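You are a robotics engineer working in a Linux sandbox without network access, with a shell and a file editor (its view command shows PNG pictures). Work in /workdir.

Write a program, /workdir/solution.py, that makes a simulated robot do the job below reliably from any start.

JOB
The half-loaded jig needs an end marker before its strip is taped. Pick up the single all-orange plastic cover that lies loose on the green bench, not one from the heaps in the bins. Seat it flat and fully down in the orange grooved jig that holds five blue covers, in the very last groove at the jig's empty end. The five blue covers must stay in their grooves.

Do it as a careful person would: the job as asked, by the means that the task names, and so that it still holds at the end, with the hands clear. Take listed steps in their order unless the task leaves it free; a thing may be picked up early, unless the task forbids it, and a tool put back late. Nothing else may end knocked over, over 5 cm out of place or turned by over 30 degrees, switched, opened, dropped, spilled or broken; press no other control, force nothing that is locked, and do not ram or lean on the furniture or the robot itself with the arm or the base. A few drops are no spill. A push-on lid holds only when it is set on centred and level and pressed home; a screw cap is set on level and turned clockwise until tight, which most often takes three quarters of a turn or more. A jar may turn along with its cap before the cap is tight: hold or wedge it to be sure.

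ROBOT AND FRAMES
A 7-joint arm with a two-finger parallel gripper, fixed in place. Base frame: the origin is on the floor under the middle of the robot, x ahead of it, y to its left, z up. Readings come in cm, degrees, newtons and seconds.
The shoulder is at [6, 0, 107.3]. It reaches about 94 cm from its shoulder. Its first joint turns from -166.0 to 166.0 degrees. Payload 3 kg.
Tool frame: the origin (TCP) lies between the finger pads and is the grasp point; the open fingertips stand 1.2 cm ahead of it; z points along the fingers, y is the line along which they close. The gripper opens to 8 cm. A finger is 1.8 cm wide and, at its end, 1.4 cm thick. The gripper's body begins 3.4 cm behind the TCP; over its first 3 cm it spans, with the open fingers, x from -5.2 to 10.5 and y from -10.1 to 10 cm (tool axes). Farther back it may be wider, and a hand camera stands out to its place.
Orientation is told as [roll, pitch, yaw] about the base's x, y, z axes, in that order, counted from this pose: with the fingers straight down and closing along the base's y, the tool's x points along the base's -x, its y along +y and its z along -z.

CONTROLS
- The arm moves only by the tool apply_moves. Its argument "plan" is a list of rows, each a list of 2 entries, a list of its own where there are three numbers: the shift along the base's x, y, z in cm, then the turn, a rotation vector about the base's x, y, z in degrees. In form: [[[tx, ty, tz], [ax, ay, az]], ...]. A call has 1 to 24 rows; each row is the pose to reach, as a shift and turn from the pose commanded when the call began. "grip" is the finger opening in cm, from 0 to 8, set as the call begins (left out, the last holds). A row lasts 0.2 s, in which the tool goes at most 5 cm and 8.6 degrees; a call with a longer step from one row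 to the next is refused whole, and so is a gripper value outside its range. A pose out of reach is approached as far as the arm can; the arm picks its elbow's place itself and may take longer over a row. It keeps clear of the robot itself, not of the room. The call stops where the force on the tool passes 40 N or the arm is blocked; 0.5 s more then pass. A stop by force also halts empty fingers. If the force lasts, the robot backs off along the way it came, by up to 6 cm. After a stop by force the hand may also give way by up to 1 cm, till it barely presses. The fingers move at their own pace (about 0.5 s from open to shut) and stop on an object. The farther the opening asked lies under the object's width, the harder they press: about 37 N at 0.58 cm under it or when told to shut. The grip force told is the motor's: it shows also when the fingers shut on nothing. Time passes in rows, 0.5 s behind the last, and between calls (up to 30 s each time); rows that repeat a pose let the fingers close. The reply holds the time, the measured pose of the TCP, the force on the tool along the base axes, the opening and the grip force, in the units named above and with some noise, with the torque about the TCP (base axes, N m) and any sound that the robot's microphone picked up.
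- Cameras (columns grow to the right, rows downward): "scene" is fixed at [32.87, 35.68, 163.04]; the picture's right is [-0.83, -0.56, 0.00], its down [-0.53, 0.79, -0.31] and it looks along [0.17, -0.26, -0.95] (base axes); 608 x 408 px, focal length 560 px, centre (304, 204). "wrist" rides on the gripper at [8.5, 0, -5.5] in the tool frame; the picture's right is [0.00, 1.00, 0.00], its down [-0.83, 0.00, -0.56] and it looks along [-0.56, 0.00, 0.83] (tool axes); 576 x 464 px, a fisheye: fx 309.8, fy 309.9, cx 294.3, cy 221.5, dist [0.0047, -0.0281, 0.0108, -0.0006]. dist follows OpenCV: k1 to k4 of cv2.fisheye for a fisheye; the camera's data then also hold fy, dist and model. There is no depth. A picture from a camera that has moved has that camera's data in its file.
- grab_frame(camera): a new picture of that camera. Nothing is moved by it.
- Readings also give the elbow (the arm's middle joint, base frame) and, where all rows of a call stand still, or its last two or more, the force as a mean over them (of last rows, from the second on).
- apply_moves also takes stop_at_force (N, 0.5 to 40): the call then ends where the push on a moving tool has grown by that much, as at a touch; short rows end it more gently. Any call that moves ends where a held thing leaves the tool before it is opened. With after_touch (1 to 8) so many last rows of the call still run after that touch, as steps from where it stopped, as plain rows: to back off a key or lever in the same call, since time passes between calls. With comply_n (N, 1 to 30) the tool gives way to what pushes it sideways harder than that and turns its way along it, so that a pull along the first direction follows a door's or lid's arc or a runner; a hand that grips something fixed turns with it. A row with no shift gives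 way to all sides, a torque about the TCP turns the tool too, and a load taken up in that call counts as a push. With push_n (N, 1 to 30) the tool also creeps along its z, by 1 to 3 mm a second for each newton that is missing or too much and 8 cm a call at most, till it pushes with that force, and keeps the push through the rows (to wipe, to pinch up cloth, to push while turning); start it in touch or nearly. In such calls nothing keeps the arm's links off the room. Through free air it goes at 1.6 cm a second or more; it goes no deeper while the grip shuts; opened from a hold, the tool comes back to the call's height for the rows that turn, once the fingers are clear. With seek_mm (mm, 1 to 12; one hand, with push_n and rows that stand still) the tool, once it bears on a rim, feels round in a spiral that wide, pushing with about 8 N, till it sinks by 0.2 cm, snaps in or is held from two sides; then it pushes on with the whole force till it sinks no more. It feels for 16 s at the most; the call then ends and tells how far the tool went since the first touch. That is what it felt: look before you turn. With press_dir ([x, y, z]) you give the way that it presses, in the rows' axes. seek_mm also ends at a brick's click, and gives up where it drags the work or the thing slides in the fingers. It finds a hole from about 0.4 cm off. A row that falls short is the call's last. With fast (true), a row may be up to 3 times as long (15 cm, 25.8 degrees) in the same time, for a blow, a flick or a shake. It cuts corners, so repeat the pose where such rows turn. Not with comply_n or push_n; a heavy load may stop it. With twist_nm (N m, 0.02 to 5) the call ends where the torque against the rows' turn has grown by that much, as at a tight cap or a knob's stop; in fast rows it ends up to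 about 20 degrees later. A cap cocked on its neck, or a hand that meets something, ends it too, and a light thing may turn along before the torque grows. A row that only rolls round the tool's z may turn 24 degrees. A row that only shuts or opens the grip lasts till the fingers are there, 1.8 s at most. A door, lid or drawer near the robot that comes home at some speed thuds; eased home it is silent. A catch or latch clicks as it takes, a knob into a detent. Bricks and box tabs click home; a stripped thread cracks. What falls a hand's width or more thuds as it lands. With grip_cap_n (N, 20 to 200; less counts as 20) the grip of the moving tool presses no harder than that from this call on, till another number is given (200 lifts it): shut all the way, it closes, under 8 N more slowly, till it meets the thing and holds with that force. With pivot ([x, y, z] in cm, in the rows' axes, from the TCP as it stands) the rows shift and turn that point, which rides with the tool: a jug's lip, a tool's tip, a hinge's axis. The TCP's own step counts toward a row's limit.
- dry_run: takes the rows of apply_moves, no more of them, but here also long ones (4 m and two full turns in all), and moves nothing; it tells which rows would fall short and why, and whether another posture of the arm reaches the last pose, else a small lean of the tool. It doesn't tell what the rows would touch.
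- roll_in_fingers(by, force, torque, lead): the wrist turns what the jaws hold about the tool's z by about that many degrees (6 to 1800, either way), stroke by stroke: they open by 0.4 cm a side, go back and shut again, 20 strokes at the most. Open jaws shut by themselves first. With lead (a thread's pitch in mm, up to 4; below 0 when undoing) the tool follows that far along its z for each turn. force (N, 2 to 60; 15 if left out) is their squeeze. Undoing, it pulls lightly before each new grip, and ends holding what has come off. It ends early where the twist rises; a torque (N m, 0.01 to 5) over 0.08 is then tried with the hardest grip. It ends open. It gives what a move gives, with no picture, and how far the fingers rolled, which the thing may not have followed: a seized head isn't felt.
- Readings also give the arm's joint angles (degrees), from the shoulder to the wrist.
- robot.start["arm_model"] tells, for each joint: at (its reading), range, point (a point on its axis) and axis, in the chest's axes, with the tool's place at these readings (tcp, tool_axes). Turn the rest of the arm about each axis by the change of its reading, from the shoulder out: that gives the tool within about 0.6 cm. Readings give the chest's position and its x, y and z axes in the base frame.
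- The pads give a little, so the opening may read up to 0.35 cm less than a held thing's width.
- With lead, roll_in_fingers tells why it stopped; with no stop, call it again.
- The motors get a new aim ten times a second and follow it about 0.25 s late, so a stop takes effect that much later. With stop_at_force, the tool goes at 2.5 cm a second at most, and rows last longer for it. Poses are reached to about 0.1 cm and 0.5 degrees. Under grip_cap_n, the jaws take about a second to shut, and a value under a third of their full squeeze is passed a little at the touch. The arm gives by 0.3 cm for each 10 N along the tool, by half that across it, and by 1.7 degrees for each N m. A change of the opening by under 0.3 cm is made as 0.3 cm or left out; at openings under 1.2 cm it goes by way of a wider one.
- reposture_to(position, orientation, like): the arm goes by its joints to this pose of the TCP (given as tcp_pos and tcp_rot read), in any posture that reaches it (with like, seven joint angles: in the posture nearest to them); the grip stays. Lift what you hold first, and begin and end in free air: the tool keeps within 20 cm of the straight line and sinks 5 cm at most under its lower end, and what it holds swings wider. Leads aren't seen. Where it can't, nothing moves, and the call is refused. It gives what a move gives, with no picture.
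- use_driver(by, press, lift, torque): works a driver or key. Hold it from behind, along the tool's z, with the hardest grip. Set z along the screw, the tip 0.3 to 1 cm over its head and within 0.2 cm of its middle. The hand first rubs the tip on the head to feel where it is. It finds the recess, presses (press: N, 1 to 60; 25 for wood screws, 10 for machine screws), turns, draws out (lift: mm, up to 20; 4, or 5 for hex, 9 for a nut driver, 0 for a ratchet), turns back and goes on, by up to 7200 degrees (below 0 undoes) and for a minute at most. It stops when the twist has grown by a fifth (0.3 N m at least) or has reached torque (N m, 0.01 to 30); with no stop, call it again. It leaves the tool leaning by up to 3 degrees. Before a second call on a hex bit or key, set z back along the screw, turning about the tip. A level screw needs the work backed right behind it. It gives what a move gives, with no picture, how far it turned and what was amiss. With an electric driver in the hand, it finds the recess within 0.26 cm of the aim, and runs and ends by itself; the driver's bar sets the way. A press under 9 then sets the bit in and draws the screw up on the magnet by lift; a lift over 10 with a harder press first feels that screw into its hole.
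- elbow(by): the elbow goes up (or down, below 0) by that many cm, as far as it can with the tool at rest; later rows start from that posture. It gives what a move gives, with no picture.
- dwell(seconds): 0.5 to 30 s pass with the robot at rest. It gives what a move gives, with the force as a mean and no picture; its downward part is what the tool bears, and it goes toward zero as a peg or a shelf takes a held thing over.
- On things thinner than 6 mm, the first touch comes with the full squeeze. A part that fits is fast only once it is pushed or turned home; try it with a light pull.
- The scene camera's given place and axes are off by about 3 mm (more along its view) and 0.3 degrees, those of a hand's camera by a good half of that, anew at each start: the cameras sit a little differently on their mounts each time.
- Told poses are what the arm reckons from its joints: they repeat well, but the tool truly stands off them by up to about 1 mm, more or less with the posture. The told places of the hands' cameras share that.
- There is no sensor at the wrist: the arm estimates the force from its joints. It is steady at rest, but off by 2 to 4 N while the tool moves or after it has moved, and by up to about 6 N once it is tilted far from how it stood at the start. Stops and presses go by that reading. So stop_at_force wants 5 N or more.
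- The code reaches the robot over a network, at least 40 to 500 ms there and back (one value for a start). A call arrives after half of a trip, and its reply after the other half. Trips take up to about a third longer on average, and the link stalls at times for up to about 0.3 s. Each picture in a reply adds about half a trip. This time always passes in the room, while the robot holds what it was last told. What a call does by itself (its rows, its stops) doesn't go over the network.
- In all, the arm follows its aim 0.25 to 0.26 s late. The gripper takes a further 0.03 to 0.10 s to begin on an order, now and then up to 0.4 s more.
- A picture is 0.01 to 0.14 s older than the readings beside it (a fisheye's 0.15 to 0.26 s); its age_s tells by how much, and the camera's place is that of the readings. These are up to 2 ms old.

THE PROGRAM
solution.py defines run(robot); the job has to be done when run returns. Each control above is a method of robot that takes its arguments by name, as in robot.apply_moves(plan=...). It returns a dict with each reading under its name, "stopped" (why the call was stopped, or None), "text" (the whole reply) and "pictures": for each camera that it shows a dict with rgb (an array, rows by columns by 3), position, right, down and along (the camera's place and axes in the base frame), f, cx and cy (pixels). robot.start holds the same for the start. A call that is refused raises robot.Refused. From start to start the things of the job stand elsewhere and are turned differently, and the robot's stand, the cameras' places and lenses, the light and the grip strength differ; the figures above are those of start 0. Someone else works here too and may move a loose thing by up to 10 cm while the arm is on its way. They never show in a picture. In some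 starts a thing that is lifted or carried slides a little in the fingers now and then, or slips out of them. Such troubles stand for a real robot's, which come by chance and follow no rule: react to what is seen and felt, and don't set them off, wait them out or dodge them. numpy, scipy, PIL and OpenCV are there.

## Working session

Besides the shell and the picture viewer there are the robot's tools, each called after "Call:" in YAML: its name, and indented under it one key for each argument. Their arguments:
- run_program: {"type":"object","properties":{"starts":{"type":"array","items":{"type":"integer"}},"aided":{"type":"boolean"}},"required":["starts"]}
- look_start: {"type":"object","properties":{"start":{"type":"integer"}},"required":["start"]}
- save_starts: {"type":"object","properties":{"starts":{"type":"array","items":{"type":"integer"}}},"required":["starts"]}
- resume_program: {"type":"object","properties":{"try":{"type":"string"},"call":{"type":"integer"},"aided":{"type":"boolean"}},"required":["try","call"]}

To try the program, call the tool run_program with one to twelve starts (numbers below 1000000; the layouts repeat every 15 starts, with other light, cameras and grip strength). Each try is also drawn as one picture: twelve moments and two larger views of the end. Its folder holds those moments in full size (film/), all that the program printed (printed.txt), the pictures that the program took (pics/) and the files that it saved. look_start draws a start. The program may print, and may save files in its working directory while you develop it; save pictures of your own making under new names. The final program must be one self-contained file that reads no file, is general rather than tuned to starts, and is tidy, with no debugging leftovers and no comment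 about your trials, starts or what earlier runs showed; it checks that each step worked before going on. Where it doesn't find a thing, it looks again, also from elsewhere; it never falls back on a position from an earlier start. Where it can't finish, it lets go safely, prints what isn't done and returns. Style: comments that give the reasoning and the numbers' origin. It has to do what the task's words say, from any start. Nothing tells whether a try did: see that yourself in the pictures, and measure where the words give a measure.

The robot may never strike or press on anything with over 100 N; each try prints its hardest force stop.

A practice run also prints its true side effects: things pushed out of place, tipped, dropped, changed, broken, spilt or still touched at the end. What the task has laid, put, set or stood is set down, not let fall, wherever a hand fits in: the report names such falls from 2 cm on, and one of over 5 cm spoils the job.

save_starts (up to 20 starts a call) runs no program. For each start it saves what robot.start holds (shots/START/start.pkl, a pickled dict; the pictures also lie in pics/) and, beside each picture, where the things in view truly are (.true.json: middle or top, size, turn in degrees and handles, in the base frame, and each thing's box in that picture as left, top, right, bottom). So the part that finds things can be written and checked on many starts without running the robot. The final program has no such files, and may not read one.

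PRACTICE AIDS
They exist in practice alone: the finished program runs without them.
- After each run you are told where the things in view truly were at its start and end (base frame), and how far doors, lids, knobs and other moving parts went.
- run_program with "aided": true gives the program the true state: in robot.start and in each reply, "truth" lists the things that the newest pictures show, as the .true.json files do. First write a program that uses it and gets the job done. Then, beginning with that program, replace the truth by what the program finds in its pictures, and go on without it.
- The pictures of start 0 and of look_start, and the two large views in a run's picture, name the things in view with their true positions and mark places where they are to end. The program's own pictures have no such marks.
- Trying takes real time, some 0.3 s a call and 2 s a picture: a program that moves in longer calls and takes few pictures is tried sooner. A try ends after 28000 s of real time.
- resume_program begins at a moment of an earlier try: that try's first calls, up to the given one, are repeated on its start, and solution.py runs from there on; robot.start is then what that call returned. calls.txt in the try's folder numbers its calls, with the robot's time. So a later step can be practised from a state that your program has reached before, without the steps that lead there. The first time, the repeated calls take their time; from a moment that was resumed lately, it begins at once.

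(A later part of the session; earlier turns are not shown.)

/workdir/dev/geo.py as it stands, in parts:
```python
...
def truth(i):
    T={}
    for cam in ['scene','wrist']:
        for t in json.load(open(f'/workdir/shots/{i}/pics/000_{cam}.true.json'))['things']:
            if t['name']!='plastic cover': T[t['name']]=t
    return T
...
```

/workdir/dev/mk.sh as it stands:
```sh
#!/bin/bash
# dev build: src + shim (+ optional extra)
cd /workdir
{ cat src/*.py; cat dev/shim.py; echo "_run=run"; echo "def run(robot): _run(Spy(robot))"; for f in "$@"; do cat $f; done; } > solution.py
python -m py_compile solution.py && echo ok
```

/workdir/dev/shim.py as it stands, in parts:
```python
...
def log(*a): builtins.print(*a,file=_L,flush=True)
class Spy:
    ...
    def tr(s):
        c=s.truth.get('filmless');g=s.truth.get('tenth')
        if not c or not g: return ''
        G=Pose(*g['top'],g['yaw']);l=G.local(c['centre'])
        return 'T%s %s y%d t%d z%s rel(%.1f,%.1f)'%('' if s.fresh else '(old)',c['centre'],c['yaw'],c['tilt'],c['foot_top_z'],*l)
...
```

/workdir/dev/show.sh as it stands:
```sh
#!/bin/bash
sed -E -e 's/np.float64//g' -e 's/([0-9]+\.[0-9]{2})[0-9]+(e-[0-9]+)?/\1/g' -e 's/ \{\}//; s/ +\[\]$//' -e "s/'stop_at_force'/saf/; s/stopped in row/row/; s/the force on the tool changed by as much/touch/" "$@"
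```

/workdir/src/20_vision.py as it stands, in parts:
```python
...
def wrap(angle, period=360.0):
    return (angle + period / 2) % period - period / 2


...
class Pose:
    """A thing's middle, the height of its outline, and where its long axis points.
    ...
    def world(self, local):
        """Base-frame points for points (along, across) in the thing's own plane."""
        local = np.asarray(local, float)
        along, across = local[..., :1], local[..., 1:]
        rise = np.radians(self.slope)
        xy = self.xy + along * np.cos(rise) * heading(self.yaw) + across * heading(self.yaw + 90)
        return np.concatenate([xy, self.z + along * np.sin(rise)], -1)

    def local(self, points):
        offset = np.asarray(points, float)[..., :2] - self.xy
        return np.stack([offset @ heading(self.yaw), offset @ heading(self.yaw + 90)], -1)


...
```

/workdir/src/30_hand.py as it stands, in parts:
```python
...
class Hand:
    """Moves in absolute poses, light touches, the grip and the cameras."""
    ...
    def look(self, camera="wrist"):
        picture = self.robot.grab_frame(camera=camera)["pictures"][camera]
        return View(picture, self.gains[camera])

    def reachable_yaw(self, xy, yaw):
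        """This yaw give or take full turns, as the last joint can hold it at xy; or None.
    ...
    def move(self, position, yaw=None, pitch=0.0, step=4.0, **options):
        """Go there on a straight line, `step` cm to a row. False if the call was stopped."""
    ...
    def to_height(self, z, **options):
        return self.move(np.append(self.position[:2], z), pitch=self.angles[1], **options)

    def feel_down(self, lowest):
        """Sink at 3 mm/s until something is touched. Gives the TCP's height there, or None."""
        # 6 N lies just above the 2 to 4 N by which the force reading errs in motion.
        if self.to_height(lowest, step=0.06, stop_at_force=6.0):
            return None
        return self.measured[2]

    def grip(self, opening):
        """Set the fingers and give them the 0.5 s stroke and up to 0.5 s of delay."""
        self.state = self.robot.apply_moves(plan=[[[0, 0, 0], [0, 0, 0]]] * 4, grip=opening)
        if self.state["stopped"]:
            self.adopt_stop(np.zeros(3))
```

```bash
cd /workdir; for s in 0 8 9 10 11 12 13 14 17; do echo "#### $s"; dev/show.sh runs/009_start$s/log.txt | grep -A30 -E '^   jig' | grep -E 'offset|held|look|PRESS|FINAL' | head -8; done
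```

```text
#### 0
   held Pose(x=(48.06), y=(32.32), z=(80.30), yaw=(10.70), slope=(0.41))
   offset [0.13 0.05]
  [18] look wrist T [47.5, 34.7, 78.6] y10 t5 z[78.2, 78.9] rel(0.0,0.0)
  [22] look wrist T [47.5, 34.7, 77.6] y10 t0 z[77.3, 77.8] rel(0.0,0.0)
   PRESS 1.62 0.21
  [29] look wrist T [47.5, 34.7, 77.6] y10 t0 z[77.3, 77.8] rel(0.0,0.0)
   FINAL Pose(x=(48.67), y=(28.19), z=(77.52), yaw=(100.61), slope=(-7.12)) [-0.00  0.04]
  [31] look wrist T [47.5, 34.7, 77.6] y10 t0 z[77.3, 77.8] rel(0.0,0.0)
#### 8
   held Pose(x=(16.36), y=(61.87), z=(80.38), yaw=(55.33), slope=(2.38))
   offset [0.29 0.13]
  [18] look wrist T [14.0, 63.0, 78.8] y-125 t28 z[78.3, 79.4] rel(-0.1,0.0)
  [22] look wrist T [13.9, 62.9, 77.6] y-125 t0 z[77.3, 77.8] rel(-0.3,0.0)
   PRESS 1.57 0.25
  [29] look wrist T [13.9, 63.0, 77.6] y-125 t0 z[77.3, 77.8] rel(-0.2,0.1)
   FINAL Pose(x=(19.43), y=(59.41), z=(77.61), yaw=(145.41), slope=(-3.94)) [-0.22  0.00]
  [31] look wrist T [13.9, 63.0, 77.6] y-125 t0 z[77.3, 77.8] rel(-0.2,0.1)
#### 9
   held Pose(x=(11.41), y=(56.76), z=(80.39), yaw=(55.50), slope=(1.44))
   offset [0.22 0.17]
  [18] look wrist T [9.0, 58.0, 78.6] y55 t17 z[78.2, 79.1] rel(-0.1,0.0)
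  [22] look wrist T [9.0, 58.0, 77.6] y56 t0 z[77.3, 77.8] rel(-0.1,0.0)
   PRESS 1.59 0.23
  [29] look wrist T [9.0, 58.0, 77.6] y56 t0 z[77.3, 77.8] rel(-0.1,0.0)
   FINAL Pose(x=(14.46), y=(54.48), z=(77.60), yaw=(145.56), slope=(-3.16)) [-0.13  0.00]
  [31] look wrist T [9.0, 58.0, 77.6] y56 t0 z[77.3, 77.8] rel(-0.1,0.0)
#### 10
   held Pose(x=(15.92), y=(61.72), z=(80.51), yaw=(55.72), slope=(3.34))
   offset [0.40  0.23]
  [30] look wrist T [13.8, 62.8, 78.9] y-124 t158 z[78.4, 79.4] rel(-0.4,0.1)
  [34] look wrist T [14.2, 62.8, 77.7] y-125 t164 z[77.3, 78.2] rel(-0.2,-0.3)
   PRESS 1.58 0.45
  [41] look wrist T [14.2, 62.8, 77.7] y-125 t165 z[77.3, 78.2] rel(-0.2,-0.3)
   FINAL Pose(x=(19.25), y=(59.31), z=(77.79), yaw=(145.57), slope=(-1.47)) [-0.25 -0.30]
  [43] look wrist T [14.2, 62.8, 77.7] y-125 t165 z[77.3, 78.2] rel(-0.2,-0.3)
#### 11
   held Pose(x=(11.19), y=(60.78), z=(80.70), yaw=(55.31), slope=(0.23))
   offset [-0.20  0.05 ]
  [18] look wrist T [9.1, 63.1, 78.5] y-124 t0 z[78.3, 78.8] rel(0.0,0.0)
  [22] look wrist T [9.1, 63.1, 77.6] y-125 t0 z[77.3, 77.8] rel(0.0,0.0)
   PRESS 1.56 0.25
  [29] look wrist T [9.1, 63.1, 77.6] y-125 t0 z[77.3, 77.8] rel(0.0,0.0)
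   FINAL Pose(x=(14.39), y=(59.05), z=(77.99), yaw=(145.69), slope=(-1.04)) [-0.03  -0.00]
  [31] look wrist T [9.1, 63.1, 77.6] y-125 t0 z[77.3, 77.8] rel(0.0,0.0)
#### 12
   held Pose(x=(16.46), y=(61.39), z=(80.60), yaw=(55.84), slope=(2.18))
   offset [-0.01 -0.01]
  [35] look wrist T [14.1, 63.1, 78.7] y-125 t172 z[78.4, 79.1] rel(0.0,0.0)
  [39] look wrist T [14.0, 63.1, 77.8] y-125 t177 z[77.5, 78.1] rel(-0.1,0.1)
   PRESS 1.61 0.41
  [46] look wrist T [14.0, 63.1, 77.8] y-125 t177 z[77.5, 78.1] rel(-0.1,0.1)
   FINAL Pose(x=(19.64), y=(59.31), z=(77.87), yaw=(145.33), slope=(4.17)) [-0.02  0.03]
  [48] look wrist T [14.0, 63.1, 77.8] y-125 t177 z[77.5, 78.1] rel(-0.1,0.1)
#### 13
   held Pose(x=(11.52), y=(66.71), z=(80.50), yaw=(55.88), slope=(1.12))
   offset [0.15 0.00]
  [18] look wrist T [9.0, 68.1, 78.6] y56 t10 z[78.2, 79.0] rel(-0.1,0.1)
  [22] look wrist T [9.0, 68.1, 77.6] y56 t0 z[77.3, 77.8] rel(-0.1,0.1)
   PRESS 1.58 0.24
  [29] look wrist T [9.0, 68.1, 77.6] y56 t0 z[77.3, 77.8] rel(-0.1,0.1)
   FINAL Pose(x=(14.56), y=(64.38), z=(77.71), yaw=(145.53), slope=(-3.09)) [-0.06  0.01]
  [31] look wrist T [9.0, 68.1, 77.6] y56 t0 z[77.3, 77.8] rel(-0.1,0.1)
#### 14
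   held Pose(x=(21.48), y=(61.36), z=(80.51), yaw=(55.59), slope=(3.27))
   offset [ 0.28 -0.15]
  [19] look wrist T [18.9, 62.8, 78.8] y56 t27 z[78.2, 79.3] rel(-0.4,-0.0)
  [23] look wrist T [18.9, 62.9, 77.6] y55 t0 z[77.3, 77.8] rel(-0.3,-0.1)
   PRESS 1.59 0.23
  [30] look wrist T [18.9, 63.0, 77.6] y55 t0 z[77.3, 77.8] rel(-0.2,-0.0)
   FINAL Pose(x=(24.49), y=(59.07), z=(77.76), yaw=(145.66), slope=(-1.02)) [-0.25 -0.01]
  [32] look wrist T [18.9, 63.0, 77.6] y55 t0 z[77.3, 77.8] rel(-0.2,-0.0)
#### 17
   held Pose(x=(17.13), y=(57.09), z=(80.40), yaw=(55.64), slope=(2.05))
   offset [0.36 0.15]
  [30] look wrist T [14.0, 57.9, 78.9] y-125 t162 z[78.4, 79.3] rel(-0.2,-0.0)
  [34] look wrist T [14.1, 57.9, 77.7] y-124 t166 z[77.3, 78.1] rel(-0.2,-0.1)
   PRESS 1.59 0.43
  [41] look wrist T [14.1, 57.8, 77.7] y-125 t166 z[77.3, 78.1] rel(-0.2,-0.2)
   FINAL Pose(x=(19.51), y=(54.43), z=(77.66), yaw=(145.50), slope=(-2.43)) [-0.20 -0.19]
  [43] look wrist T [14.1, 57.8, 77.7] y-125 t166 z[77.3, 78.1] rel(-0.2,-0.2)
```

```bash
cd /workdir; for s in 5 6 10 12 17 8 14; do echo "#### $s"; dev/show.sh runs/009_start$s/log.txt | grep -B3 -A1 -E "'grip': 0|RETRY|left the tool" | grep -v cover | sed -E 's/F \[[^]]*\]//' | head -24; done
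```

```text
#### 5
  [10] t=17 [39.95, 65.39, 77.22] [-0.1, 0.1, 4.5]  w 2.75 0.1 {saf: 6.0} row 18: touch
  [11] look wrist T [40.0, 65.6, 76.2] y5 t0 z[76.0, 76.5] rel(9.9,-18.6)
  [12] t=19 [39.95, 65.39, 77.22] [-0.1, 0.1, 4.5]  w 0.43 28.1 {'grip': 0}
  [13] t=21 [39.95, 65.39, 77.22] [-0.1, 0.1, 4.5]  w 2.83 0.1 {'grip': 2.8}
--
  [22] t=35 [40.08, 64.46, 77.21] [-0.1, 0.1, 4.5]  w 2.83 0.0 {saf: 6.0} row 18: touch
  [23] look wrist T [40.1, 64.7, 76.2] y5 t0 z[76.0, 76.5] rel(9.3,-19.2)
  [24] t=37 [40.08, 64.47, 77.21] [-0.1, 0.1, 4.5]  w 0.43 28.2 {'grip': 0}
  [25] t=39 [40.08, 64.47, 77.21] [-0.1, 0.1, 4.5]  w 2.83 0.0 {'grip': 2.8}
--
  [34] t=53 [40.02, 63.59, 77.22] [0.1, -0.1, 4.0]  w 2.83 0.0 {saf: 6.0} row 17: touch
  [35] look wrist T [40.1, 63.8, 76.2] y4 t0 z[76.0, 76.5] rel(8.5,-19.7)
  [36] t=55 [40.04, 63.61, 77.22] [0.2, -0.1, 3.9]  w 1.08 28.1 {'grip': 0}
  [37] t=56 [40.08, 63.56, 80.84] [0.2, -0.1, 3.9]  w 0.0 20.3 row 4: the held thing left the tool; the commande
RETRY
  [38] look wrist T [40.2, 63.0, 76.2] y4 t0 z[76.0, 76.5] rel(7.9,-20.2)
--
  [50] t=72 [40.13, 62.89, 77.23] [0.1, -0.1, 3.9]  w 2.81 0.0 {saf: 6.0} row 16: touch
  [51] look wrist T [40.2, 63.0, 76.2] y4 t0 z[76.0, 76.5] rel(7.9,-20.2)
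  [52] t=74 [40.14, 62.89, 77.23] [0.1, -0.1, 3.9]  w 1.05 28.0 {'grip': 0}
  [53] t=76 [40.14, 62.86, 81.21] [0.2, -0.1, 3.9]  w 1.05 27.8
#### 6
  [10] t=17 [40.96, 63.12, 77.23] [0.0, 0.1, -10.5]  w 2.84 0.0 {saf: 6.0} row 17: touch
  [11] look wrist T [41.0, 63.2, 76.2] y170 t0 z[76.0, 76.5] rel(11.4,-24.8)
  [12] t=19 [40.97, 63.12, 77.23] [0.0, 0.1, -10.5]  w 1.16 23.0 {'grip': 0}
  [13] t=21 [40.92, 63.09, 81.22] [0.0, 0.1, -10.5]  w 1.16 23.0
   room 1.54 -1.91
  [14] t=25 [16.64, 66.32, 81.25] [0.1, 0.1, 55.5]  w 0.43 22.9
RETRY
  [15] look wrist T [16.6, 66.3, 80.8] y-125 t90 z[80.1, 81.5] rel(-0.0,-3.1)
#### 10
  [10] t=14 [36.63, 62.49, 77.23] [-0.1, -0.2, 1.4]  w 2.77 0.1 {saf: 6.0} row 15: touch
  [11] look wrist T [36.8, 62.3, 76.2] y-179 t0 z[76.0, 76.5] rel(12.4,-19.1)
  [12] t=16 [36.63, 62.5, 77.23] [-0.1, -0.2, 1.4]  w 0.46 21.3 {'grip': 0}
  [13] t=17 [36.63, 62.5, 77.23] [-0.1, -0.2, 1.4]  w 2.85 0.0 {'grip': 2.8}
--
  [22] t=31 [36.59, 62.02, 77.24] [0.1, 0.4, 0.9]  w 2.85 0.4 {saf: 6.0} row 20: touch
  [23] look wrist T [36.8, 61.8, 76.2] y-179 t180 z[76.0, 76.5] rel(12.0,-19.3)
  [24] t=32 [36.58, 62.02, 77.24] [0.2, 0.4, 0.9]  w 1.18 20.9 {'grip': 0}
  [25] t=34 [36.56, 61.97, 81.23] [0.2, 0.4, 0.9]  w 1.18 21.1
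--
  [32] t=46 [13.7, 62.6, 78.82] [-0.1, -0.1, 55.7]  w 2.24 0.1 {'grip': 2.2}
  [33] t=47 [13.7, 62.6, 80.63] [-0.1, -0.1, 55.6]  w 2.24 0.0
  [34] look wrist T [14.2, 62.8, 77.7] y-125 t164 z[77.3, 78.2] rel(-0.2,-0.3)
  [35] t=48 [13.71, 62.6, 80.63] [-0.1, -0.1, 55.7]  w 0.0 14.7 {'grip': 0}
  [36] t=50 [13.75, 63.1, 79.74] [-0.1, -0.1, 55.7]  w 0.0 14.7
#### 12
  [15] t=23 [42.04, 55.85, 77.33] [0.1, 0.1, 131.5]  w 2.81 0.1 {saf: 6.0} row 18: touch
  [16] look wrist T [41.9, 55.8, 76.2] y-48 t0 z[76.0, 76.5] rel(10.0,-27.0)
  [17] t=25 [42.04, 55.85, 77.33] [0.1, 0.1, 131.5]  w 0.42 33.7 {'grip': 0}
  [18] t=27 [42.04, 55.84, 77.33] [0.1, 0.1, 131.5]  w 2.81 0.1 {'grip': 2.8}
--
  [27] t=40 [41.6, 55.31, 77.32] [0.0, 0.1, 132.1]  w 2.81 0.1 {saf: 6.0} row 18: touch
  [28] look wrist T(old) [41.9, 55.8, 76.2] y-48 t0 z[76.0, 76.5] rel(10.0,-27.0)
  [29] t=42 [41.6, 55.31, 77.32] [0.0, 0.1, 132.1]  w 1.18 33.6 {'grip': 0}
  [30] t=44 [41.64, 55.27, 81.36] [-0.1, 0.1, 132.1]  w 1.18 34.2
--
  [37] t=56 [14.16, 63.08, 78.92] [-0.1, -0.4, 55.1]  w 2.19 0.0 {'grip': 2.2}
  [38] t=57 [14.19, 63.05, 80.73] [-0.1, -0.4, 55.1]  w 2.19 0.0
  [39] look wrist T [14.0, 63.1, 77.8] y-125 t177 z[77.5, 78.1] rel(-0.1,0.1)
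  [40] t=59 [14.19, 63.05, 80.72] [-0.1, -0.4, 55.1]  w 0.0 26.4 {'grip': 0}
  [41] t=60 [14.17, 63.04, 79.81] [-0.1, 0.3, 55.1]  w 0.0 26.6
#### 17
  [10] t=16 [39.57, 57.1, 77.21] [0.0, -0.1, 101.3]  w 2.86 0.4 {saf: 6.0} row 16: touch
  [11] look wrist T [39.7, 57.2, 76.2] y-79 t0 z[76.0, 76.5] rel(13.9,-21.5)
  [12] t=17 [39.57, 57.1, 77.21] [0.0, -0.1, 101.3]  w 0.44 25.6 {'grip': 0}
  [13] t=19 [39.57, 57.1, 77.21] [0.0, -0.1, 101.3]  w 2.86 0.0 {'grip': 2.8}
--
  [22] t=32 [40.09, 57.35, 77.2] [0.0, -0.1, 101.3]  w 2.86 0.1 {saf: 6.0} row 18: touch
  [23] look wrist T(old) [39.7, 57.2, 76.2] y-79 t0 z[76.0, 76.5] rel(13.9,-21.5)
  [24] t=34 [40.09, 57.35, 77.2] [0.0, -0.1, 101.3]  w 1.19 25.6 {'grip': 0}
  [25] t=36 [40.14, 57.34, 81.17] [0.0, 0.3, 101.2]  w 1.19 25.1
--
  [32] t=48 [13.98, 57.85, 78.79] [-0.2, 0.3, 55.3]  w 2.18 0.0 {'grip': 2.2}
  [33] t=50 [13.97, 57.86, 80.58] [-0.2, 0.3, 55.3]  w 2.18 0.0
  [34] look wrist T [14.1, 57.9, 77.7] y-124 t166 z[77.3, 78.1] rel(-0.2,-0.1)
  [35] t=51 [13.97, 57.85, 80.58] [0.2, -0.1, 55.3]  w 0.0 19.9 {'grip': 0}
  [36] t=52 [14.06, 58.24, 79.68] [0.2, 0.0, 55.3]  w 0.0 19.5
#### 8
  [10] t=15 [33.12, 61.22, 77.24] [-0.2, 0.0, 31.6]  w 2.75 0.0 {saf: 6.0} row 16: touch
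  [11] look wrist T [33.2, 61.2, 76.2] y-148 t0 z[76.0, 76.5] rel(9.4,-16.7)
  [12] t=17 [33.11, 61.24, 77.24] [-0.2, 0.0, 31.6]  w 1.12 24.0 {'grip': 0}
  [13] t=19 [33.06, 61.18, 81.16] [0.3, 0.0, 31.6]  w 1.12 24.1
--
  [20] t=31 [13.96, 62.88, 78.81] [0.2, 0.2, 55.4]  w 2.21 0.0 {'grip': 2.2}
  [21] t=32 [13.97, 62.85, 80.66] [0.2, 0.2, 55.4]  w 2.21 0.0
  [22] look wrist T [13.9, 62.9, 77.6] y-125 t0 z[77.3, 77.8] rel(-0.3,0.0)
  [23] t=34 [13.96, 62.86, 80.65] [0.2, 0.2, 55.4]  w 0.0 18.5 {'grip': 0}
  [24] t=36 [13.98, 63.25, 79.72] [0.1, -0.3, 55.4]  w 0.0 19.6
#### 14
  [11] t=20 [38.46, 57.73, 77.18] [0.1, 0.0, 33.5]  w 2.8 0.1 {saf: 6.0} row 18: touch
  [12] look wrist T [38.5, 58.0, 76.2] y33 t0 z[76.0, 76.5] rel(6.9,-18.8)
  [13] t=22 [38.46, 57.73, 77.18] [0.1, 0.0, 33.5]  w 1.11 28.9 {'grip': 0}
  [14] t=24 [38.45, 57.71, 81.21] [0.1, 0.0, 33.5]  w 1.11 29.0
--
  [21] t=39 [18.79, 62.61, 78.79] [-0.2, -0.1, 55.8]  w 2.2 0.0 {'grip': 2.2}
  [22] t=40 [18.78, 62.66, 80.57] [-0.2, -0.1, 55.8]  w 2.2 0.0
  [23] look wrist T [18.9, 62.9, 77.6] y55 t0 z[77.3, 77.8] rel(-0.3,-0.1)
  [24] t=43 [18.8, 62.65, 80.57] [0.3, 0.0, 55.8]  w 0.0 22.6 {'grip': 0}
  [25] t=44 [19.1, 62.8, 79.69] [0.3, 0.0, 55.8]  w 0.0 23.0
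```

```bash
cd /workdir; cat > dev/e1.py <<'EOF'
def run(robot):
    R=Spy(robot);H=Hand(R)
    def cov():
        H.look();return R.truth['filmless']
    c=R.truth['filmless'];yaw=H.reachable_yaw(np.array(c['centre']),wrap(c['yaw'],180))
    H.move([*c['centre'][:2],88],yaw,grip=2.8)
    H.move([*c['centre'][:2],79],yaw)
    def trial(off,style,dz=0):
        c=cov();yaw=H.yaw+wrap(c['yaw']+.5-H.yaw,180);t0=c['tilt']
        p=Pose(*c['centre'],yaw).world([0,off])
        H.move([p[0],p[1],78.6],yaw);H.to_height(77.6);z=H.feel_down(76.8)
        if dz: H.to_height(z+.5);H.to_height(z+dz)
        if style=='direct': H.grip(0)
        if style=='staged': H.grip(1.4);H.grip(1.8);H.grip(1.4);H.grip(0)
        if style=='staged1': H.grip(1.5);H.grip(0)
        if style=='cap':
            H.state=R.apply_moves(plan=[[[0,0,0],[0,0,0]]]*8,grip=0,grip_cap_n=20)
        w=H.opening;c=cov()
        log('RES',style,off,dz,'from',t0,'w',w,H.state['gripper_force'],'tilt',c['tilt'],c['foot_top_z'])
        if c['tilt']>45 and c['tilt']<135 or t0>90:
            # roll it back face up
            for k in range(6):
                H.grip(2.8);H.to_height(78.6);c=cov()
                if c['tilt']<45:break
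                p=Pose(*c['centre'],yaw).world([0,.5]);H.move([p[0],p[1],78.6]);H.to_height(77.6);H.feel_down(76.8);H.grip(0)
                log('RES  back',H.opening,cov()['tilt'])
        H.grip(2.8);H.to_height(78.6)
    for style in ['direct','staged','staged1','cap']:
        for off in [0,.2,-.3]:
            trial(off,style)
EOF
dev/mk.sh dev/e1.py
```

```text
ok
```

Call:
run_program:
  starts: [0,17]
  aided: true

```text
start 0: the program ran to its end; ended at 184 s after 152 calls; force stops 0; side effects: none; picture: runs/010_start0/film.png
truly, at the start (base frame, cm): filmless cover middle [64.4, 15.5, 76.2], turned 19.0 degrees; tenth groove of jig 2 top [47.5, 34.7, 77.3], turned 10.0 degrees; plastic cover middle [50.0, 21.6, 77.6], turned 10.0 degrees; plastic cover middle [49.8, 23.1, 77.6], turned 10.0 degrees; plastic cover middle [49.5, 24.5, 77.6], turned 10.0 degrees; plastic cover middle [49.0, 25.9, 77.6], turned 10.0 degrees; plastic cover middle [49.1, 27.5, 77.6], turned 10.0 degrees; grooved jig number 2 middle [48.7, 28.1, 76.8], turned 10.0 degrees; plastic cover middle [61.7, 38.1, 82.2], turned 142.0 degrees; plastic cover middle [64.0, 38.4, 84.2], turned -37.0 degrees; plastic cover middle [62.1, 39.0, 82.6], turned 92.0 degrees; plastic cover middle [64.5, 37.1, 81.9], turned -141.0 degrees; plastic cover middle [63.9, 39.3, 83.2], turned -111.0 degrees; plastic cover middle [66.1, 37.6, 82.9], turned -173.0 degrees; plastic cover middle [63.8, 40.0, 83.7], turned -140.0 degrees; plastic cover middle [65.8, 38.6, 82.5], turned 156.0 degrees
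truly, at the end (base frame, cm): filmless cover middle [63.7, 16.4, 76.2], turned 19.0 degrees; tenth groove of jig 2 top [47.5, 34.7, 77.3], turned 10.0 degrees; plastic cover middle [50.0, 21.6, 77.6], turned 10.0 degrees; plastic cover middle [49.8, 23.1, 77.6], turned 10.0 degrees; plastic cover middle [49.5, 24.5, 77.6], turned 10.0 degrees; plastic cover middle [49.0, 25.9, 77.6], turned 10.0 degrees; plastic cover middle [49.1, 27.5, 77.6], turned 10.0 degrees; grooved jig number 2 middle [48.7, 28.1, 76.8], turned 10.0 degrees; grooved jig number 1 middle [79.9, 26.8, 76.8], turned 21.0 degrees; plastic cover middle [64.5, 37.1, 81.9], turned -141.0 degrees; plastic cover middle [66.1, 37.6, 82.9], turned -173.0 degrees; plastic cover middle [61.7, 38.1, 82.2], turned 142.0 degrees; plastic cover middle [65.8, 38.6, 82.5], turned 156.0 degrees; plastic cover middle [64.0, 38.4, 84.2], turned -37.0 degrees; plastic cover middle [62.1, 39.0, 82.6], turned 92.0 degrees; plastic cover middle [63.9, 39.3, 83.2], turned -111.0 degrees

start 17: the program ran to its end; ended at 196 s after 164 calls; force stops 0; side effects: none; picture: runs/010_start17/film.png
truly, at the start (base frame, cm): filmless cover middle [39.7, 57.2, 76.2], turned -79.0 degrees; tenth groove of jig 2 top [14.1, 58.1, 77.3], turned 55.0 degrees; plastic cover middle [25.1, 50.7, 77.6], turned 55.0 degrees; plastic cover middle [23.9, 51.5, 77.6], turned 55.0 degrees; plastic cover middle [22.7, 52.3, 77.6], turned 55.0 degrees; plastic cover middle [21.3, 53.0, 77.6], turned 55.0 degrees; plastic cover middle [20.3, 54.1, 77.6], turned 55.0 degrees; grooved jig number 2 middle [19.6, 54.3, 76.8], turned 55.0 degrees; plastic cover middle [23.1, 72.4, 84.2], turned 8.0 degrees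; plastic cover middle [21.7, 70.6, 82.2], turned -173.0 degrees; plastic cover middle [24.3, 71.9, 81.9], turned -96.0 degrees; plastic cover middle [25.2, 73.3, 82.9], turned -128.0 degrees; plastic cover middle [21.3, 71.5, 82.6], turned 137.0 degrees; plastic cover middle [22.4, 72.9, 83.2], turned -66.0 degrees; plastic cover middle [21.8, 73.4, 83.7], turned -95.0 degrees; plastic cover middle [24.3, 73.8, 82.5], turned -159.0 degrees
truly, at the end (base frame, cm): filmless cover middle [43.4, 57.9, 76.3], turned -48.0 degrees; tenth groove of jig 2 top [14.1, 58.1, 77.3], turned 55.0 degrees; grooved jig number 1 middle [42.5, 75.4, 76.8], turned 66.0 degrees; plastic cover middle [25.1, 50.7, 77.6], turned 55.0 degrees; plastic cover middle [63.4, 55.6, 77.6], turned -13.0 degrees; plastic cover middle [63.8, 57.1, 77.6], turned -13.0 degrees; plastic cover middle [23.9, 51.5, 77.6], turned 55.0 degrees; plastic cover middle [64.4, 58.5, 77.6], turned -13.0 degrees; plastic cover middle [64.6, 59.9, 77.6], turned -13.0 degrees; plastic cover middle [22.7, 52.3, 77.6], turned 55.0 degrees; plastic cover middle [64.8, 61.4, 77.6], turned -13.0 degrees; grooved jig number 3 middle [65.1, 62.1, 76.8], turned -13.0 degrees; plastic cover middle [65.2, 62.8, 77.6], turned -13.0 degrees; plastic cover middle [21.3, 53.0, 77.6], turned 55.0 degrees; plastic cover middle [65.6, 64.3, 77.6], turned -13.0 degrees; plastic cover middle [20.3, 54.1, 77.6], turned 55.0 degrees
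```

```bash
cd /workdir; grep RES runs/010_*/log.txt
```

```text
runs/010_start0/log.txt:RES direct 0 0 from 0 w 1.17 37.2 tilt 10 [76.0, 76.7]
runs/010_start0/log.txt:RES direct 0.2 0 from 0 w 1.13 36.9 tilt 19 [75.9, 76.9]
runs/010_start0/log.txt:RES direct -0.3 0 from 0 w 0.43 37.0 tilt 88 [76.2, 77.6]
runs/010_start0/log.txt:RES staged 0 0 from 0 w 1.17 36.8 tilt 6 [76.0, 76.6]
runs/010_start0/log.txt:RES staged 0.2 0 from 0 w 0.43 37.0 tilt 90 [76.0, 77.3]
runs/010_start0/log.txt:RES staged -0.3 0 from 0 w 1.17 36.9 tilt 168 [76.1, 76.8]
runs/010_start0/log.txt:RES staged1 0 0 from 180 w 1.17 36.9 tilt 180 [76.0, 76.5]
runs/010_start0/log.txt:RES  back 1.17 171
runs/010_start0/log.txt:RES  back 1.09 152
runs/010_start0/log.txt:RES  back 0.43 90
runs/010_start0/log.txt:RES staged1 0.2 0 from 0 w 1.17 37.6 tilt 8 [75.9, 76.6]
runs/010_start0/log.txt:RES staged1 -0.3 0 from 0 w 0.43 37.1 tilt 88 [76.2, 77.5]
runs/010_start0/log.txt:RES cap 0 0 from 0 w 1.21 19.6 tilt 0 [76.0, 76.5]
runs/010_start0/log.txt:RES cap 0.2 0 from 0 w 0.43 19.8 tilt 88 [76.1, 77.5]
runs/010_start0/log.txt:RES cap -0.3 0 from 0 w 0.47 19.1 tilt 90 [76.1, 77.5]
runs/010_start17/log.txt:RES direct 0 0 from 0 w 1.19 25.4 tilt 8 [76.0, 76.7]
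runs/010_start17/log.txt:RES direct 0.2 0 from 0 w 0.44 24.6 tilt 88 [76.0, 77.4]
runs/010_start17/log.txt:RES direct -0.3 0 from 0 w 0.44 24.9 tilt 91 [76.0, 77.4]
runs/010_start17/log.txt:RES  back 1.19 168
runs/010_start17/log.txt:RES  back 1.19 163
runs/010_start17/log.txt:RES  back 1.16 163
runs/010_start17/log.txt:RES  back 1.19 179
runs/010_start17/log.txt:RES  back 1.19 179
runs/010_start17/log.txt:RES  back 0.44 89
runs/010_start17/log.txt:RES staged 0 0 from 8 w 1.12 24.9 tilt 24 [75.9, 77.0]
runs/010_start17/log.txt:RES staged 0.2 0 from 1 w 0.44 25.4 tilt 92 [76.4, 77.9]
runs/010_start17/log.txt:RES staged -0.3 0 from 1 w 1.19 25.4 tilt 1 [76.0, 76.6]
runs/010_start17/log.txt:RES staged1 0 0 from 1 w 1.19 25.2 tilt 3 [76.0, 76.6]
runs/010_start17/log.txt:RES staged1 0.2 0 from 1 w 1.19 25.1 tilt 13 [75.9, 76.9]
runs/010_start17/log.txt:RES staged1 -0.3 0 from 2 w 1.19 25.0 tilt 2 [76.0, 76.6]
runs/010_start17/log.txt:RES cap 0 0 from 1 w 1.22 18.7 tilt 4 [76.0, 76.6]
runs/010_start17/log.txt:RES cap 0.2 0 from 2 w 1.22 18.3 tilt 4 [76.0, 76.7]
runs/010_start17/log.txt:RES cap -0.3 0 from 2 w 1.22 18.7 tilt 1 [76.0, 76.6]
```

```bash
cd /workdir; cat > dev/e2.py <<'EOF'
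def run(robot):
    R=Spy(robot);H=Hand(R)
    def cov():
        H.look();return R.truth['filmless']
    c=R.truth['filmless'];g=R.truth.get('tenth')
    gy=(g['yaw'] if g else 55)+.5
    # the camera sits toward the blue end: tool yaw = jig axis = groove yaw + 90
    want=gy+90
    yaw=H.reachable_yaw(np.array(c['centre']),want+wrap(c['yaw']+90-want,180))
    if yaw is None: yaw=H.reachable_yaw(np.array(c['centre']),want+180+wrap(c['yaw']+90-want,180))
    H.move([*c['centre'][:2],88],yaw,grip=8)
    H.move([*c['centre'][:2],82],yaw)
    def trial(off,dyaw):
        for _ in range(2):
            c=cov();yaw=H.yaw+wrap(c['yaw']+90.3-H.yaw,180);t0=c['tilt']
            p=Pose(*c['centre'],yaw).world(off)
            H.move([p[0],p[1],81],yaw+dyaw)
            H.move([p[0],p[1],78.6],stop_at_force=8)
        H.to_height(77.6);z=H.feel_down(76.8)
        H.grip(0);w=H.opening;c=cov();a=(c['tilt'],c['yaw'])
        H.to_height(81.2,step=1);c=cov()
        log('RES',off,dyaw,'from',t0,'w',w,H.opening,H.state['gripper_force'],a,'tilt',c['tilt'],c['foot_top_z'],'rel',np.round(Pose(*H.measured,H.yaw).local(c['centre']),2),round(wrap(c['yaw']+90-H.yaw,180),1))
    def down():
        H.to_height(77.7);H.feel_down(76.8);H.grip(8);H.to_height(79)
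    for off,dy in [((0,0),0),((.3,0),0),((0,.4),0),((-.3,-.4),0),((0,0),4),((.2,.3),-7)]:
        trial(off,dy);down()
    trial((0,0),0)
    H.look();g=R.truth['tenth'];G=Pose(*g['top'],gy+90)
    yaw=H.reachable_yaw(G.xy,gy+90);log('RES yaw',yaw)
    H.move([*G.world([-3,0])[:2],81.2],yaw,step=1.5);c=cov();held=Pose(*H.measured,H.yaw).local(c['centre']);log('RES staged',R.tr(),H.opening,held)
    H.move([*G.world(-held)[:2],81.2],yaw,step=1);H.look('scene')
    H.to_height(79.4,stop_at_force=6);cov();z=H.feel_down(78.4);log('RES touch',z,H.state['contact_force'],H.state['moment']);cov();H.look('scene');H.grip(7.2);H.to_height(81.2);cov();log('RES placed',R.tr())
    H.to_height(90);cov()
EOF
dev/mk.sh dev/e2.py
```

```text
ok
```

Call:
run_program:
  starts: [0,5,6,1]
  aided: true

```text
start 0: the program ran to its end; ended at 155 s after 125 calls; force stops 0; side effects: none; picture: runs/011_start0/film.png
truly, at the start (base frame, cm): filmless cover middle [64.4, 15.5, 76.2], turned 19.0 degrees; tenth groove of jig 2 top [47.5, 34.7, 77.3], turned 10.0 degrees; plastic cover middle [50.0, 21.6, 77.6], turned 10.0 degrees; plastic cover middle [49.8, 23.1, 77.6], turned 10.0 degrees; plastic cover middle [49.5, 24.5, 77.6], turned 10.0 degrees; plastic cover middle [49.0, 25.9, 77.6], turned 10.0 degrees; plastic cover middle [49.1, 27.5, 77.6], turned 10.0 degrees; grooved jig number 2 middle [48.7, 28.1, 76.8], turned 10.0 degrees; plastic cover middle [61.7, 38.1, 82.2], turned 142.0 degrees; plastic cover middle [64.0, 38.4, 84.2], turned -37.0 degrees; plastic cover middle [62.1, 39.0, 82.6], turned 92.0 degrees; plastic cover middle [64.5, 37.1, 81.9], turned -141.0 degrees; plastic cover middle [63.9, 39.3, 83.2], turned -111.0 degrees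; plastic cover middle [66.1, 37.6, 82.9], turned -173.0 degrees; plastic cover middle [63.8, 40.0, 83.7], turned -140.0 degrees; plastic cover middle [65.8, 38.6, 82.5], turned 156.0 degrees
truly, at the end (base frame, cm): filmless cover middle [56.8, 23.1, 76.2], turned 22.0 degrees; tenth groove of jig 2 top [47.4, 34.7, 77.3], turned 11.0 degrees; plastic cover middle [49.0, 27.5, 77.6], turned 11.0 degrees; grooved jig number 2 middle [48.7, 28.2, 76.8], turned 11.0 degrees; plastic cover middle [49.0, 25.9, 77.6], turned 11.0 degrees; plastic cover middle [58.3, 43.0, 81.9], turned 139.0 degrees; plastic cover middle [49.5, 24.5, 77.6], turned 11.0 degrees; plastic cover middle [61.7, 38.1, 82.2], turned 142.0 degrees; plastic cover middle [58.6, 46.0, 82.4], turned -14.0 degrees; plastic cover middle [62.1, 39.0, 82.6], turned 92.0 degrees; plastic cover middle [49.7, 23.1, 77.6], turned 11.0 degrees; plastic cover middle [64.0, 38.4, 84.2], turned -37.0 degrees; plastic cover middle [59.1, 47.3, 81.9], turned 79.0 degrees; plastic cover middle [63.8, 40.0, 83.7], turned -140.0 degrees; plastic cover middle [63.9, 39.3, 83.2], turned -111.0 degrees; plastic cover middle [50.0, 21.6, 77.6], turned 11.0 degrees

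start 5: the program ran to its end; ended at 167 s after 125 calls; force stops 0; side effects: none; picture: runs/011_start5/film.png
truly, at the start (base frame, cm): filmless cover middle [40.0, 65.6, 76.2], turned 5.0 degrees; tenth groove of jig 2 top [19.1, 68.1, 77.3], turned 55.0 degrees; batch ticket pad middle [-12.0, 66.0, 76.4], turned -3.0 degrees; batch ticket pad middle [-11.0, 78.0, 76.4], turned 4.0 degrees
truly, at the end (base frame, cm): filmless cover middle [19.1, 68.2, 77.6], turned 55.0 degrees; tenth groove of jig 2 top [19.1, 68.1, 77.3], turned 55.0 degrees; plastic cover middle [25.3, 64.1, 77.6], turned 56.0 degrees; grooved jig number 2 middle [24.6, 64.4, 76.8], turned 55.0 degrees; plastic cover middle [26.3, 63.0, 77.6], turned 56.0 degrees; plastic cover middle [27.7, 62.3, 77.6], turned 56.0 degrees; plastic cover middle [26.7, 80.6, 82.2], turned -173.0 degrees; plastic cover middle [26.3, 81.5, 82.6], turned 137.0 degrees; plastic cover middle [28.9, 61.5, 77.6], turned 56.0 degrees; plastic cover middle [18.9, 84.0, 82.4], turned 31.0 degrees; plastic cover middle [28.1, 82.4, 84.2], turned 8.0 degrees; plastic cover middle [30.1, 60.7, 77.6], turned 56.0 degrees; plastic cover middle [27.4, 82.9, 83.2], turned -66.0 degrees; plastic cover middle [26.8, 83.4, 83.7], turned -95.0 degrees; plastic cover middle [25.7, 83.8, 82.4], turned 148.0 degrees; plastic cover middle [29.3, 81.9, 81.9], turned -96.0 degrees

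start 6: the program ran to its end; ended at 169 s after 125 calls; force stops 0; side effects: none; picture: runs/011_start6/film.png
truly, at the start (base frame, cm): filmless cover middle [41.0, 63.2, 76.2], turned 170.0 degrees; tenth groove of jig 2 top [14.1, 68.1, 77.3], turned 55.0 degrees
truly, at the end (base frame, cm): filmless cover middle [14.1, 68.1, 77.6], turned -125.0 degrees; tenth groove of jig 2 top [14.1, 68.1, 77.3], turned 56.0 degrees; plastic cover middle [20.3, 64.1, 77.6], turned 56.0 degrees; grooved jig number 2 middle [19.5, 64.3, 76.8], turned 56.0 degrees; plastic cover middle [21.3, 63.0, 77.6], turned 56.0 degrees; plastic cover middle [22.6, 62.3, 77.6], turned 56.0 degrees; plastic cover middle [21.7, 80.6, 82.2], turned -173.0 degrees; plastic cover middle [21.3, 81.5, 82.6], turned 137.0 degrees; plastic cover middle [23.9, 61.5, 77.6], turned 56.0 degrees; plastic cover middle [13.9, 84.0, 82.4], turned 31.0 degrees; plastic cover middle [23.1, 82.4, 84.2], turned 8.0 degrees; plastic cover middle [25.1, 60.7, 77.6], turned 56.0 degrees; plastic cover middle [22.4, 82.9, 83.2], turned -66.0 degrees; plastic cover middle [21.8, 83.4, 83.7], turned -95.0 degrees; plastic cover middle [20.7, 83.8, 82.4], turned 148.0 degrees; plastic cover middle [24.3, 81.9, 81.9], turned -96.0 degrees

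start 1: the program ran to its end; ended at 159 s after 126 calls; force stops 0; side effects: none; picture: runs/011_start1/film.png
truly, at the start (base frame, cm): filmless cover middle [41.1, 65.8, 76.2], turned 140.0 degrees; tenth groove of jig 2 top [19.1, 68.1, 77.3], turned 55.0 degrees; plastic cover middle [26.3, 63.0, 77.6], turned 55.0 degrees; plastic cover middle [27.7, 62.3, 77.6], turned 55.0 degrees; plastic cover middle [25.3, 64.1, 77.6], turned 55.0 degrees; plastic cover middle [28.9, 61.5, 77.6], turned 55.0 degrees; plastic cover middle [30.1, 60.7, 77.6], turned 55.0 degrees; grooved jig number 2 middle [24.6, 64.3, 76.8], turned 55.0 degrees; plastic cover middle [26.7, 80.6, 82.2], turned -173.0 degrees; plastic cover middle [20.8, 81.6, 81.9], turned -176.0 degrees; plastic cover middle [26.3, 81.5, 82.6], turned 137.0 degrees; plastic cover middle [28.1, 82.4, 84.2], turned 8.0 degrees; plastic cover middle [27.4, 82.9, 83.2], turned -66.0 degrees; plastic cover middle [26.8, 83.4, 83.7], turned -95.0 degrees; plastic cover middle [29.3, 81.9, 81.9], turned -96.0 degrees; plastic cover middle [18.9, 84.0, 82.4], turned 31.0 degrees
truly, at the end (base frame, cm): filmless cover middle [19.1, 68.2, 77.6], turned 56.0 degrees; tenth groove of jig 2 top [19.1, 68.1, 77.3], turned 55.0 degrees; plastic cover middle [25.3, 64.1, 77.6], turned 55.0 degrees; grooved jig number 2 middle [24.6, 64.4, 76.8], turned 55.0 degrees; plastic cover middle [26.3, 63.0, 77.6], turned 55.0 degrees; plastic cover middle [20.8, 81.6, 81.9], turned -176.0 degrees; plastic cover middle [27.7, 62.3, 77.6], turned 55.0 degrees; plastic cover middle [26.7, 80.6, 82.2], turned -173.0 degrees; plastic cover middle [26.3, 81.5, 82.6], turned 137.0 degrees; plastic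 cover middle [28.9, 61.5, 77.6], turned 55.0 degrees; plastic cover middle [18.9, 84.0, 82.4], turned 31.0 degrees; plastic cover middle [28.1, 82.4, 84.2], turned 8.0 degrees; plastic cover middle [30.1, 60.7, 77.6], turned 55.0 degrees; plastic cover middle [27.4, 82.9, 83.2], turned -66.0 degrees; plastic cover middle [26.8, 83.4, 83.7], turned -95.0 degrees; plastic cover middle [25.7, 83.8, 82.4], turned 148.0 degrees
```

```bash
cd /workdir; grep RES runs/011_*/log.txt | sed 's/runs.011_//; s/log.txt.RES//'
```

```text
start0/ (0, 0) 0 from 0 w 6.04 6.04 37.2 (1, 19.0) tilt 1 [79.9, 80.5] rel [-0.07 -0.01] -0.5
start0/ (0.3, 0) 0 from 0 w 6.04 6.04 36.9 (1, 19.0) tilt 1 [80.0, 80.6] rel [-0.22 -0.04] 0.0
start0/ (0, 0.4) 0 from 0 w 6.04 6.04 36.6 (1, 19.0) tilt 1 [80.2, 80.8] rel [-0.01 -0.02] -0.5
start0/ (-0.3, -0.4) 0 from 0 w 6.04 6.04 36.9 (2, 19.0) tilt 2 [80.1, 80.8] rel [0.23 0.05] -0.1
start0/ (0, 0) 4 from 0 w 6.04 6.04 36.7 (1, 19.0) tilt 1 [79.9, 80.5] rel [-0.07 -0.01] -4.5
start0/ (0.2, 0.3) -7 from 0 w 6.01 6.01 36.5 (2, 20.0) tilt 1 [80.0, 80.6] rel [-0.09  0.03] 7.7
start0/ (0, 0) 0 from 0 w 6.04 6.04 37.2 (1, 19.0) tilt 1 [80.0, 80.5] rel [-0.04 -0.03] -0.4
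start0/ yaw 100.49999999999999
start0/ staged T [56.8, 23.1, 76.2] y22 t0 z[76.0, 76.5] rel(7.1,-13.0) 0.0 [-1.49436696 -1.12577412]
start0/ touch 78.83 [-1.4, 0.5, 1.2] [-0.07, -0.25, 0.05]
start0/ placed T [56.8, 23.1, 76.2] y22 t0 z[76.0, 76.5] rel(7.0,-13.2)
start1/ (0, 0) 0 from 0 w 6.05 6.05 44.9 (1, 141.0) tilt 1 [80.1, 80.7] rel [0.05 0.05] 0.9
start1/ (0.3, 0) 0 from 0 w 6.02 6.02 44.8 (0, 141.0) tilt 0 [80.0, 80.6] rel [-0.38  0.05] 0.0
start1/ (0, 0.4) 0 from 0 w 6.02 6.02 45.0 (3, 141.0) tilt 3 [80.3, 81.1] rel [0.03 0.02] -0.5
start1/ (-0.3, -0.4) 0 from 0 w 6.02 6.02 45.2 (4, 141.0) tilt 4 [80.2, 81.1] rel [0.25 0.07] -0.5
start1/ (0, 0) 4 from 0 w 6.02 6.02 44.3 (1, 141.0) tilt 1 [80.0, 80.6] rel [0.03 0.11] -4.2
start1/ (0.2, 0.3) -7 from 0 w 5.98 5.98 44.7 (3, 142.0) tilt 3 [80.2, 80.9] rel [-0.14  0.04] 7.6
start1/ (0, 0) 0 from 0 w 6.05 6.05 44.9 (1, 141.0) tilt 1 [80.0, 80.7] rel [0.06 0.  ] 0.0
start1/ yaw 145.5
start1/ staged T [21.6, 66.4, 80.3] y56 t1 z[80.0, 80.6] rel(0.0,-3.0) 6.05 [-0.01648252 -0.01132812]
start1/ touch 78.81 [0.7, 0.0, 0.8] [0.28, 0.32, 0.15]
start1/ placed T [19.1, 68.2, 77.6] y56 t0 z[77.3, 77.8] rel(0.1,0.1)
start5/ (0, 0) 0 from 0 w 6.05 6.05 27.8 (2, 5.0) tilt 2 [80.0, 80.7] rel [-0.04 -0.03] -0.4
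start5/ (0.3, 0) 0 from 0 w 6.05 6.05 27.9 (2, 5.0) tilt 2 [80.0, 80.7] rel [-0.27  0.02] -0.4
start5/ (0, 0.4) 0 from 0 w 6.05 6.05 27.5 (4, 5.0) tilt 4 [80.2, 81.1] rel [0.08 0.05] -0.4
start5/ (-0.3, -0.4) 0 from 0 w 6.05 6.05 28.1 (2, 5.0) tilt 2 [80.2, 81.0] rel [0.38 0.03] -0.4
start5/ (0, 0) 4 from 0 w 6.05 6.05 28.0 (1, 5.0) tilt 1 [80.0, 80.6] rel [0. 0.] -4.0
start5/ (0.2, 0.3) -7 from 0 w 6.02 6.02 28.2 (3, 5.0) tilt 3 [80.1, 80.9] rel [-0.16  0.04] 6.5
start5/ (0, 0) 0 from 0 w 6.05 6.05 28.1 (1, 5.0) tilt 1 [80.0, 80.6] rel [0.03 0.01] -0.1
start5/ yaw 145.5
start5/ staged T [21.5, 66.5, 80.4] y56 t1 z[80.1, 80.7] rel(0.1,-2.9) 6.05 [0.11639699 0.00719305]
start5/ touch 78.82 [-0.5, -1.9, 2.1] [-0.03, -0.11, 0.1]
start5/ placed T [19.1, 68.2, 77.6] y55 t0 z[77.3, 77.8] rel(0.1,0.1)
start6/ (0, 0) 0 from 0 w 6.06 6.06 23.0 (1, 170.0) tilt 1 [80.0, 80.6] rel [0.03 0.06] 0.0
start6/ (0.3, 0) 0 from 0 w 6.06 6.06 22.9 (1, 170.0) tilt 1 [80.0, 80.6] rel [-0.32  0.01] -0.6
start6/ (0, 0.4) 0 from 0 w 6.06 6.06 23.1 (3, 170.0) tilt 3 [80.2, 81.0] rel [0.   0.04] -0.5
start6/ (-0.3, -0.4) 0 from 0 w 6.06 6.06 23.3 (4, 170.0) tilt 4 [80.1, 81.0] rel [0.25 0.01] 0.0
start6/ (0, 0) 4 from 0 w 6.06 6.06 23.1 (1, 170.0) tilt 1 [79.9, 80.5] rel [-0.06 -0.01] -4.5
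start6/ (0.2, 0.3) -7 from 0 w 6.06 6.06 23.1 (2, 170.0) tilt 2 [80.1, 80.7] rel [-0.14  0.02] 6.6
start6/ (0, 0) 0 from 0 w 6.06 6.06 23.4 (2, 170.0) tilt 2 [80.1, 80.8] rel [ 0.08 -0.01] -0.1
start6/ yaw 145.5
start6/ staged T [16.6, 66.5, 80.4] y-124 t2 z[80.1, 80.8] rel(0.1,-3.0) 6.06 [ 0.07519068 -0.02112726]
start6/ touch 78.83 [-1.7, -1.3, 1.2] [-0.07, -0.2, 0.01]
start6/ placed T [14.1, 68.1, 77.6] y-125 t0 z[77.3, 77.8] rel(0.0,0.0)
```

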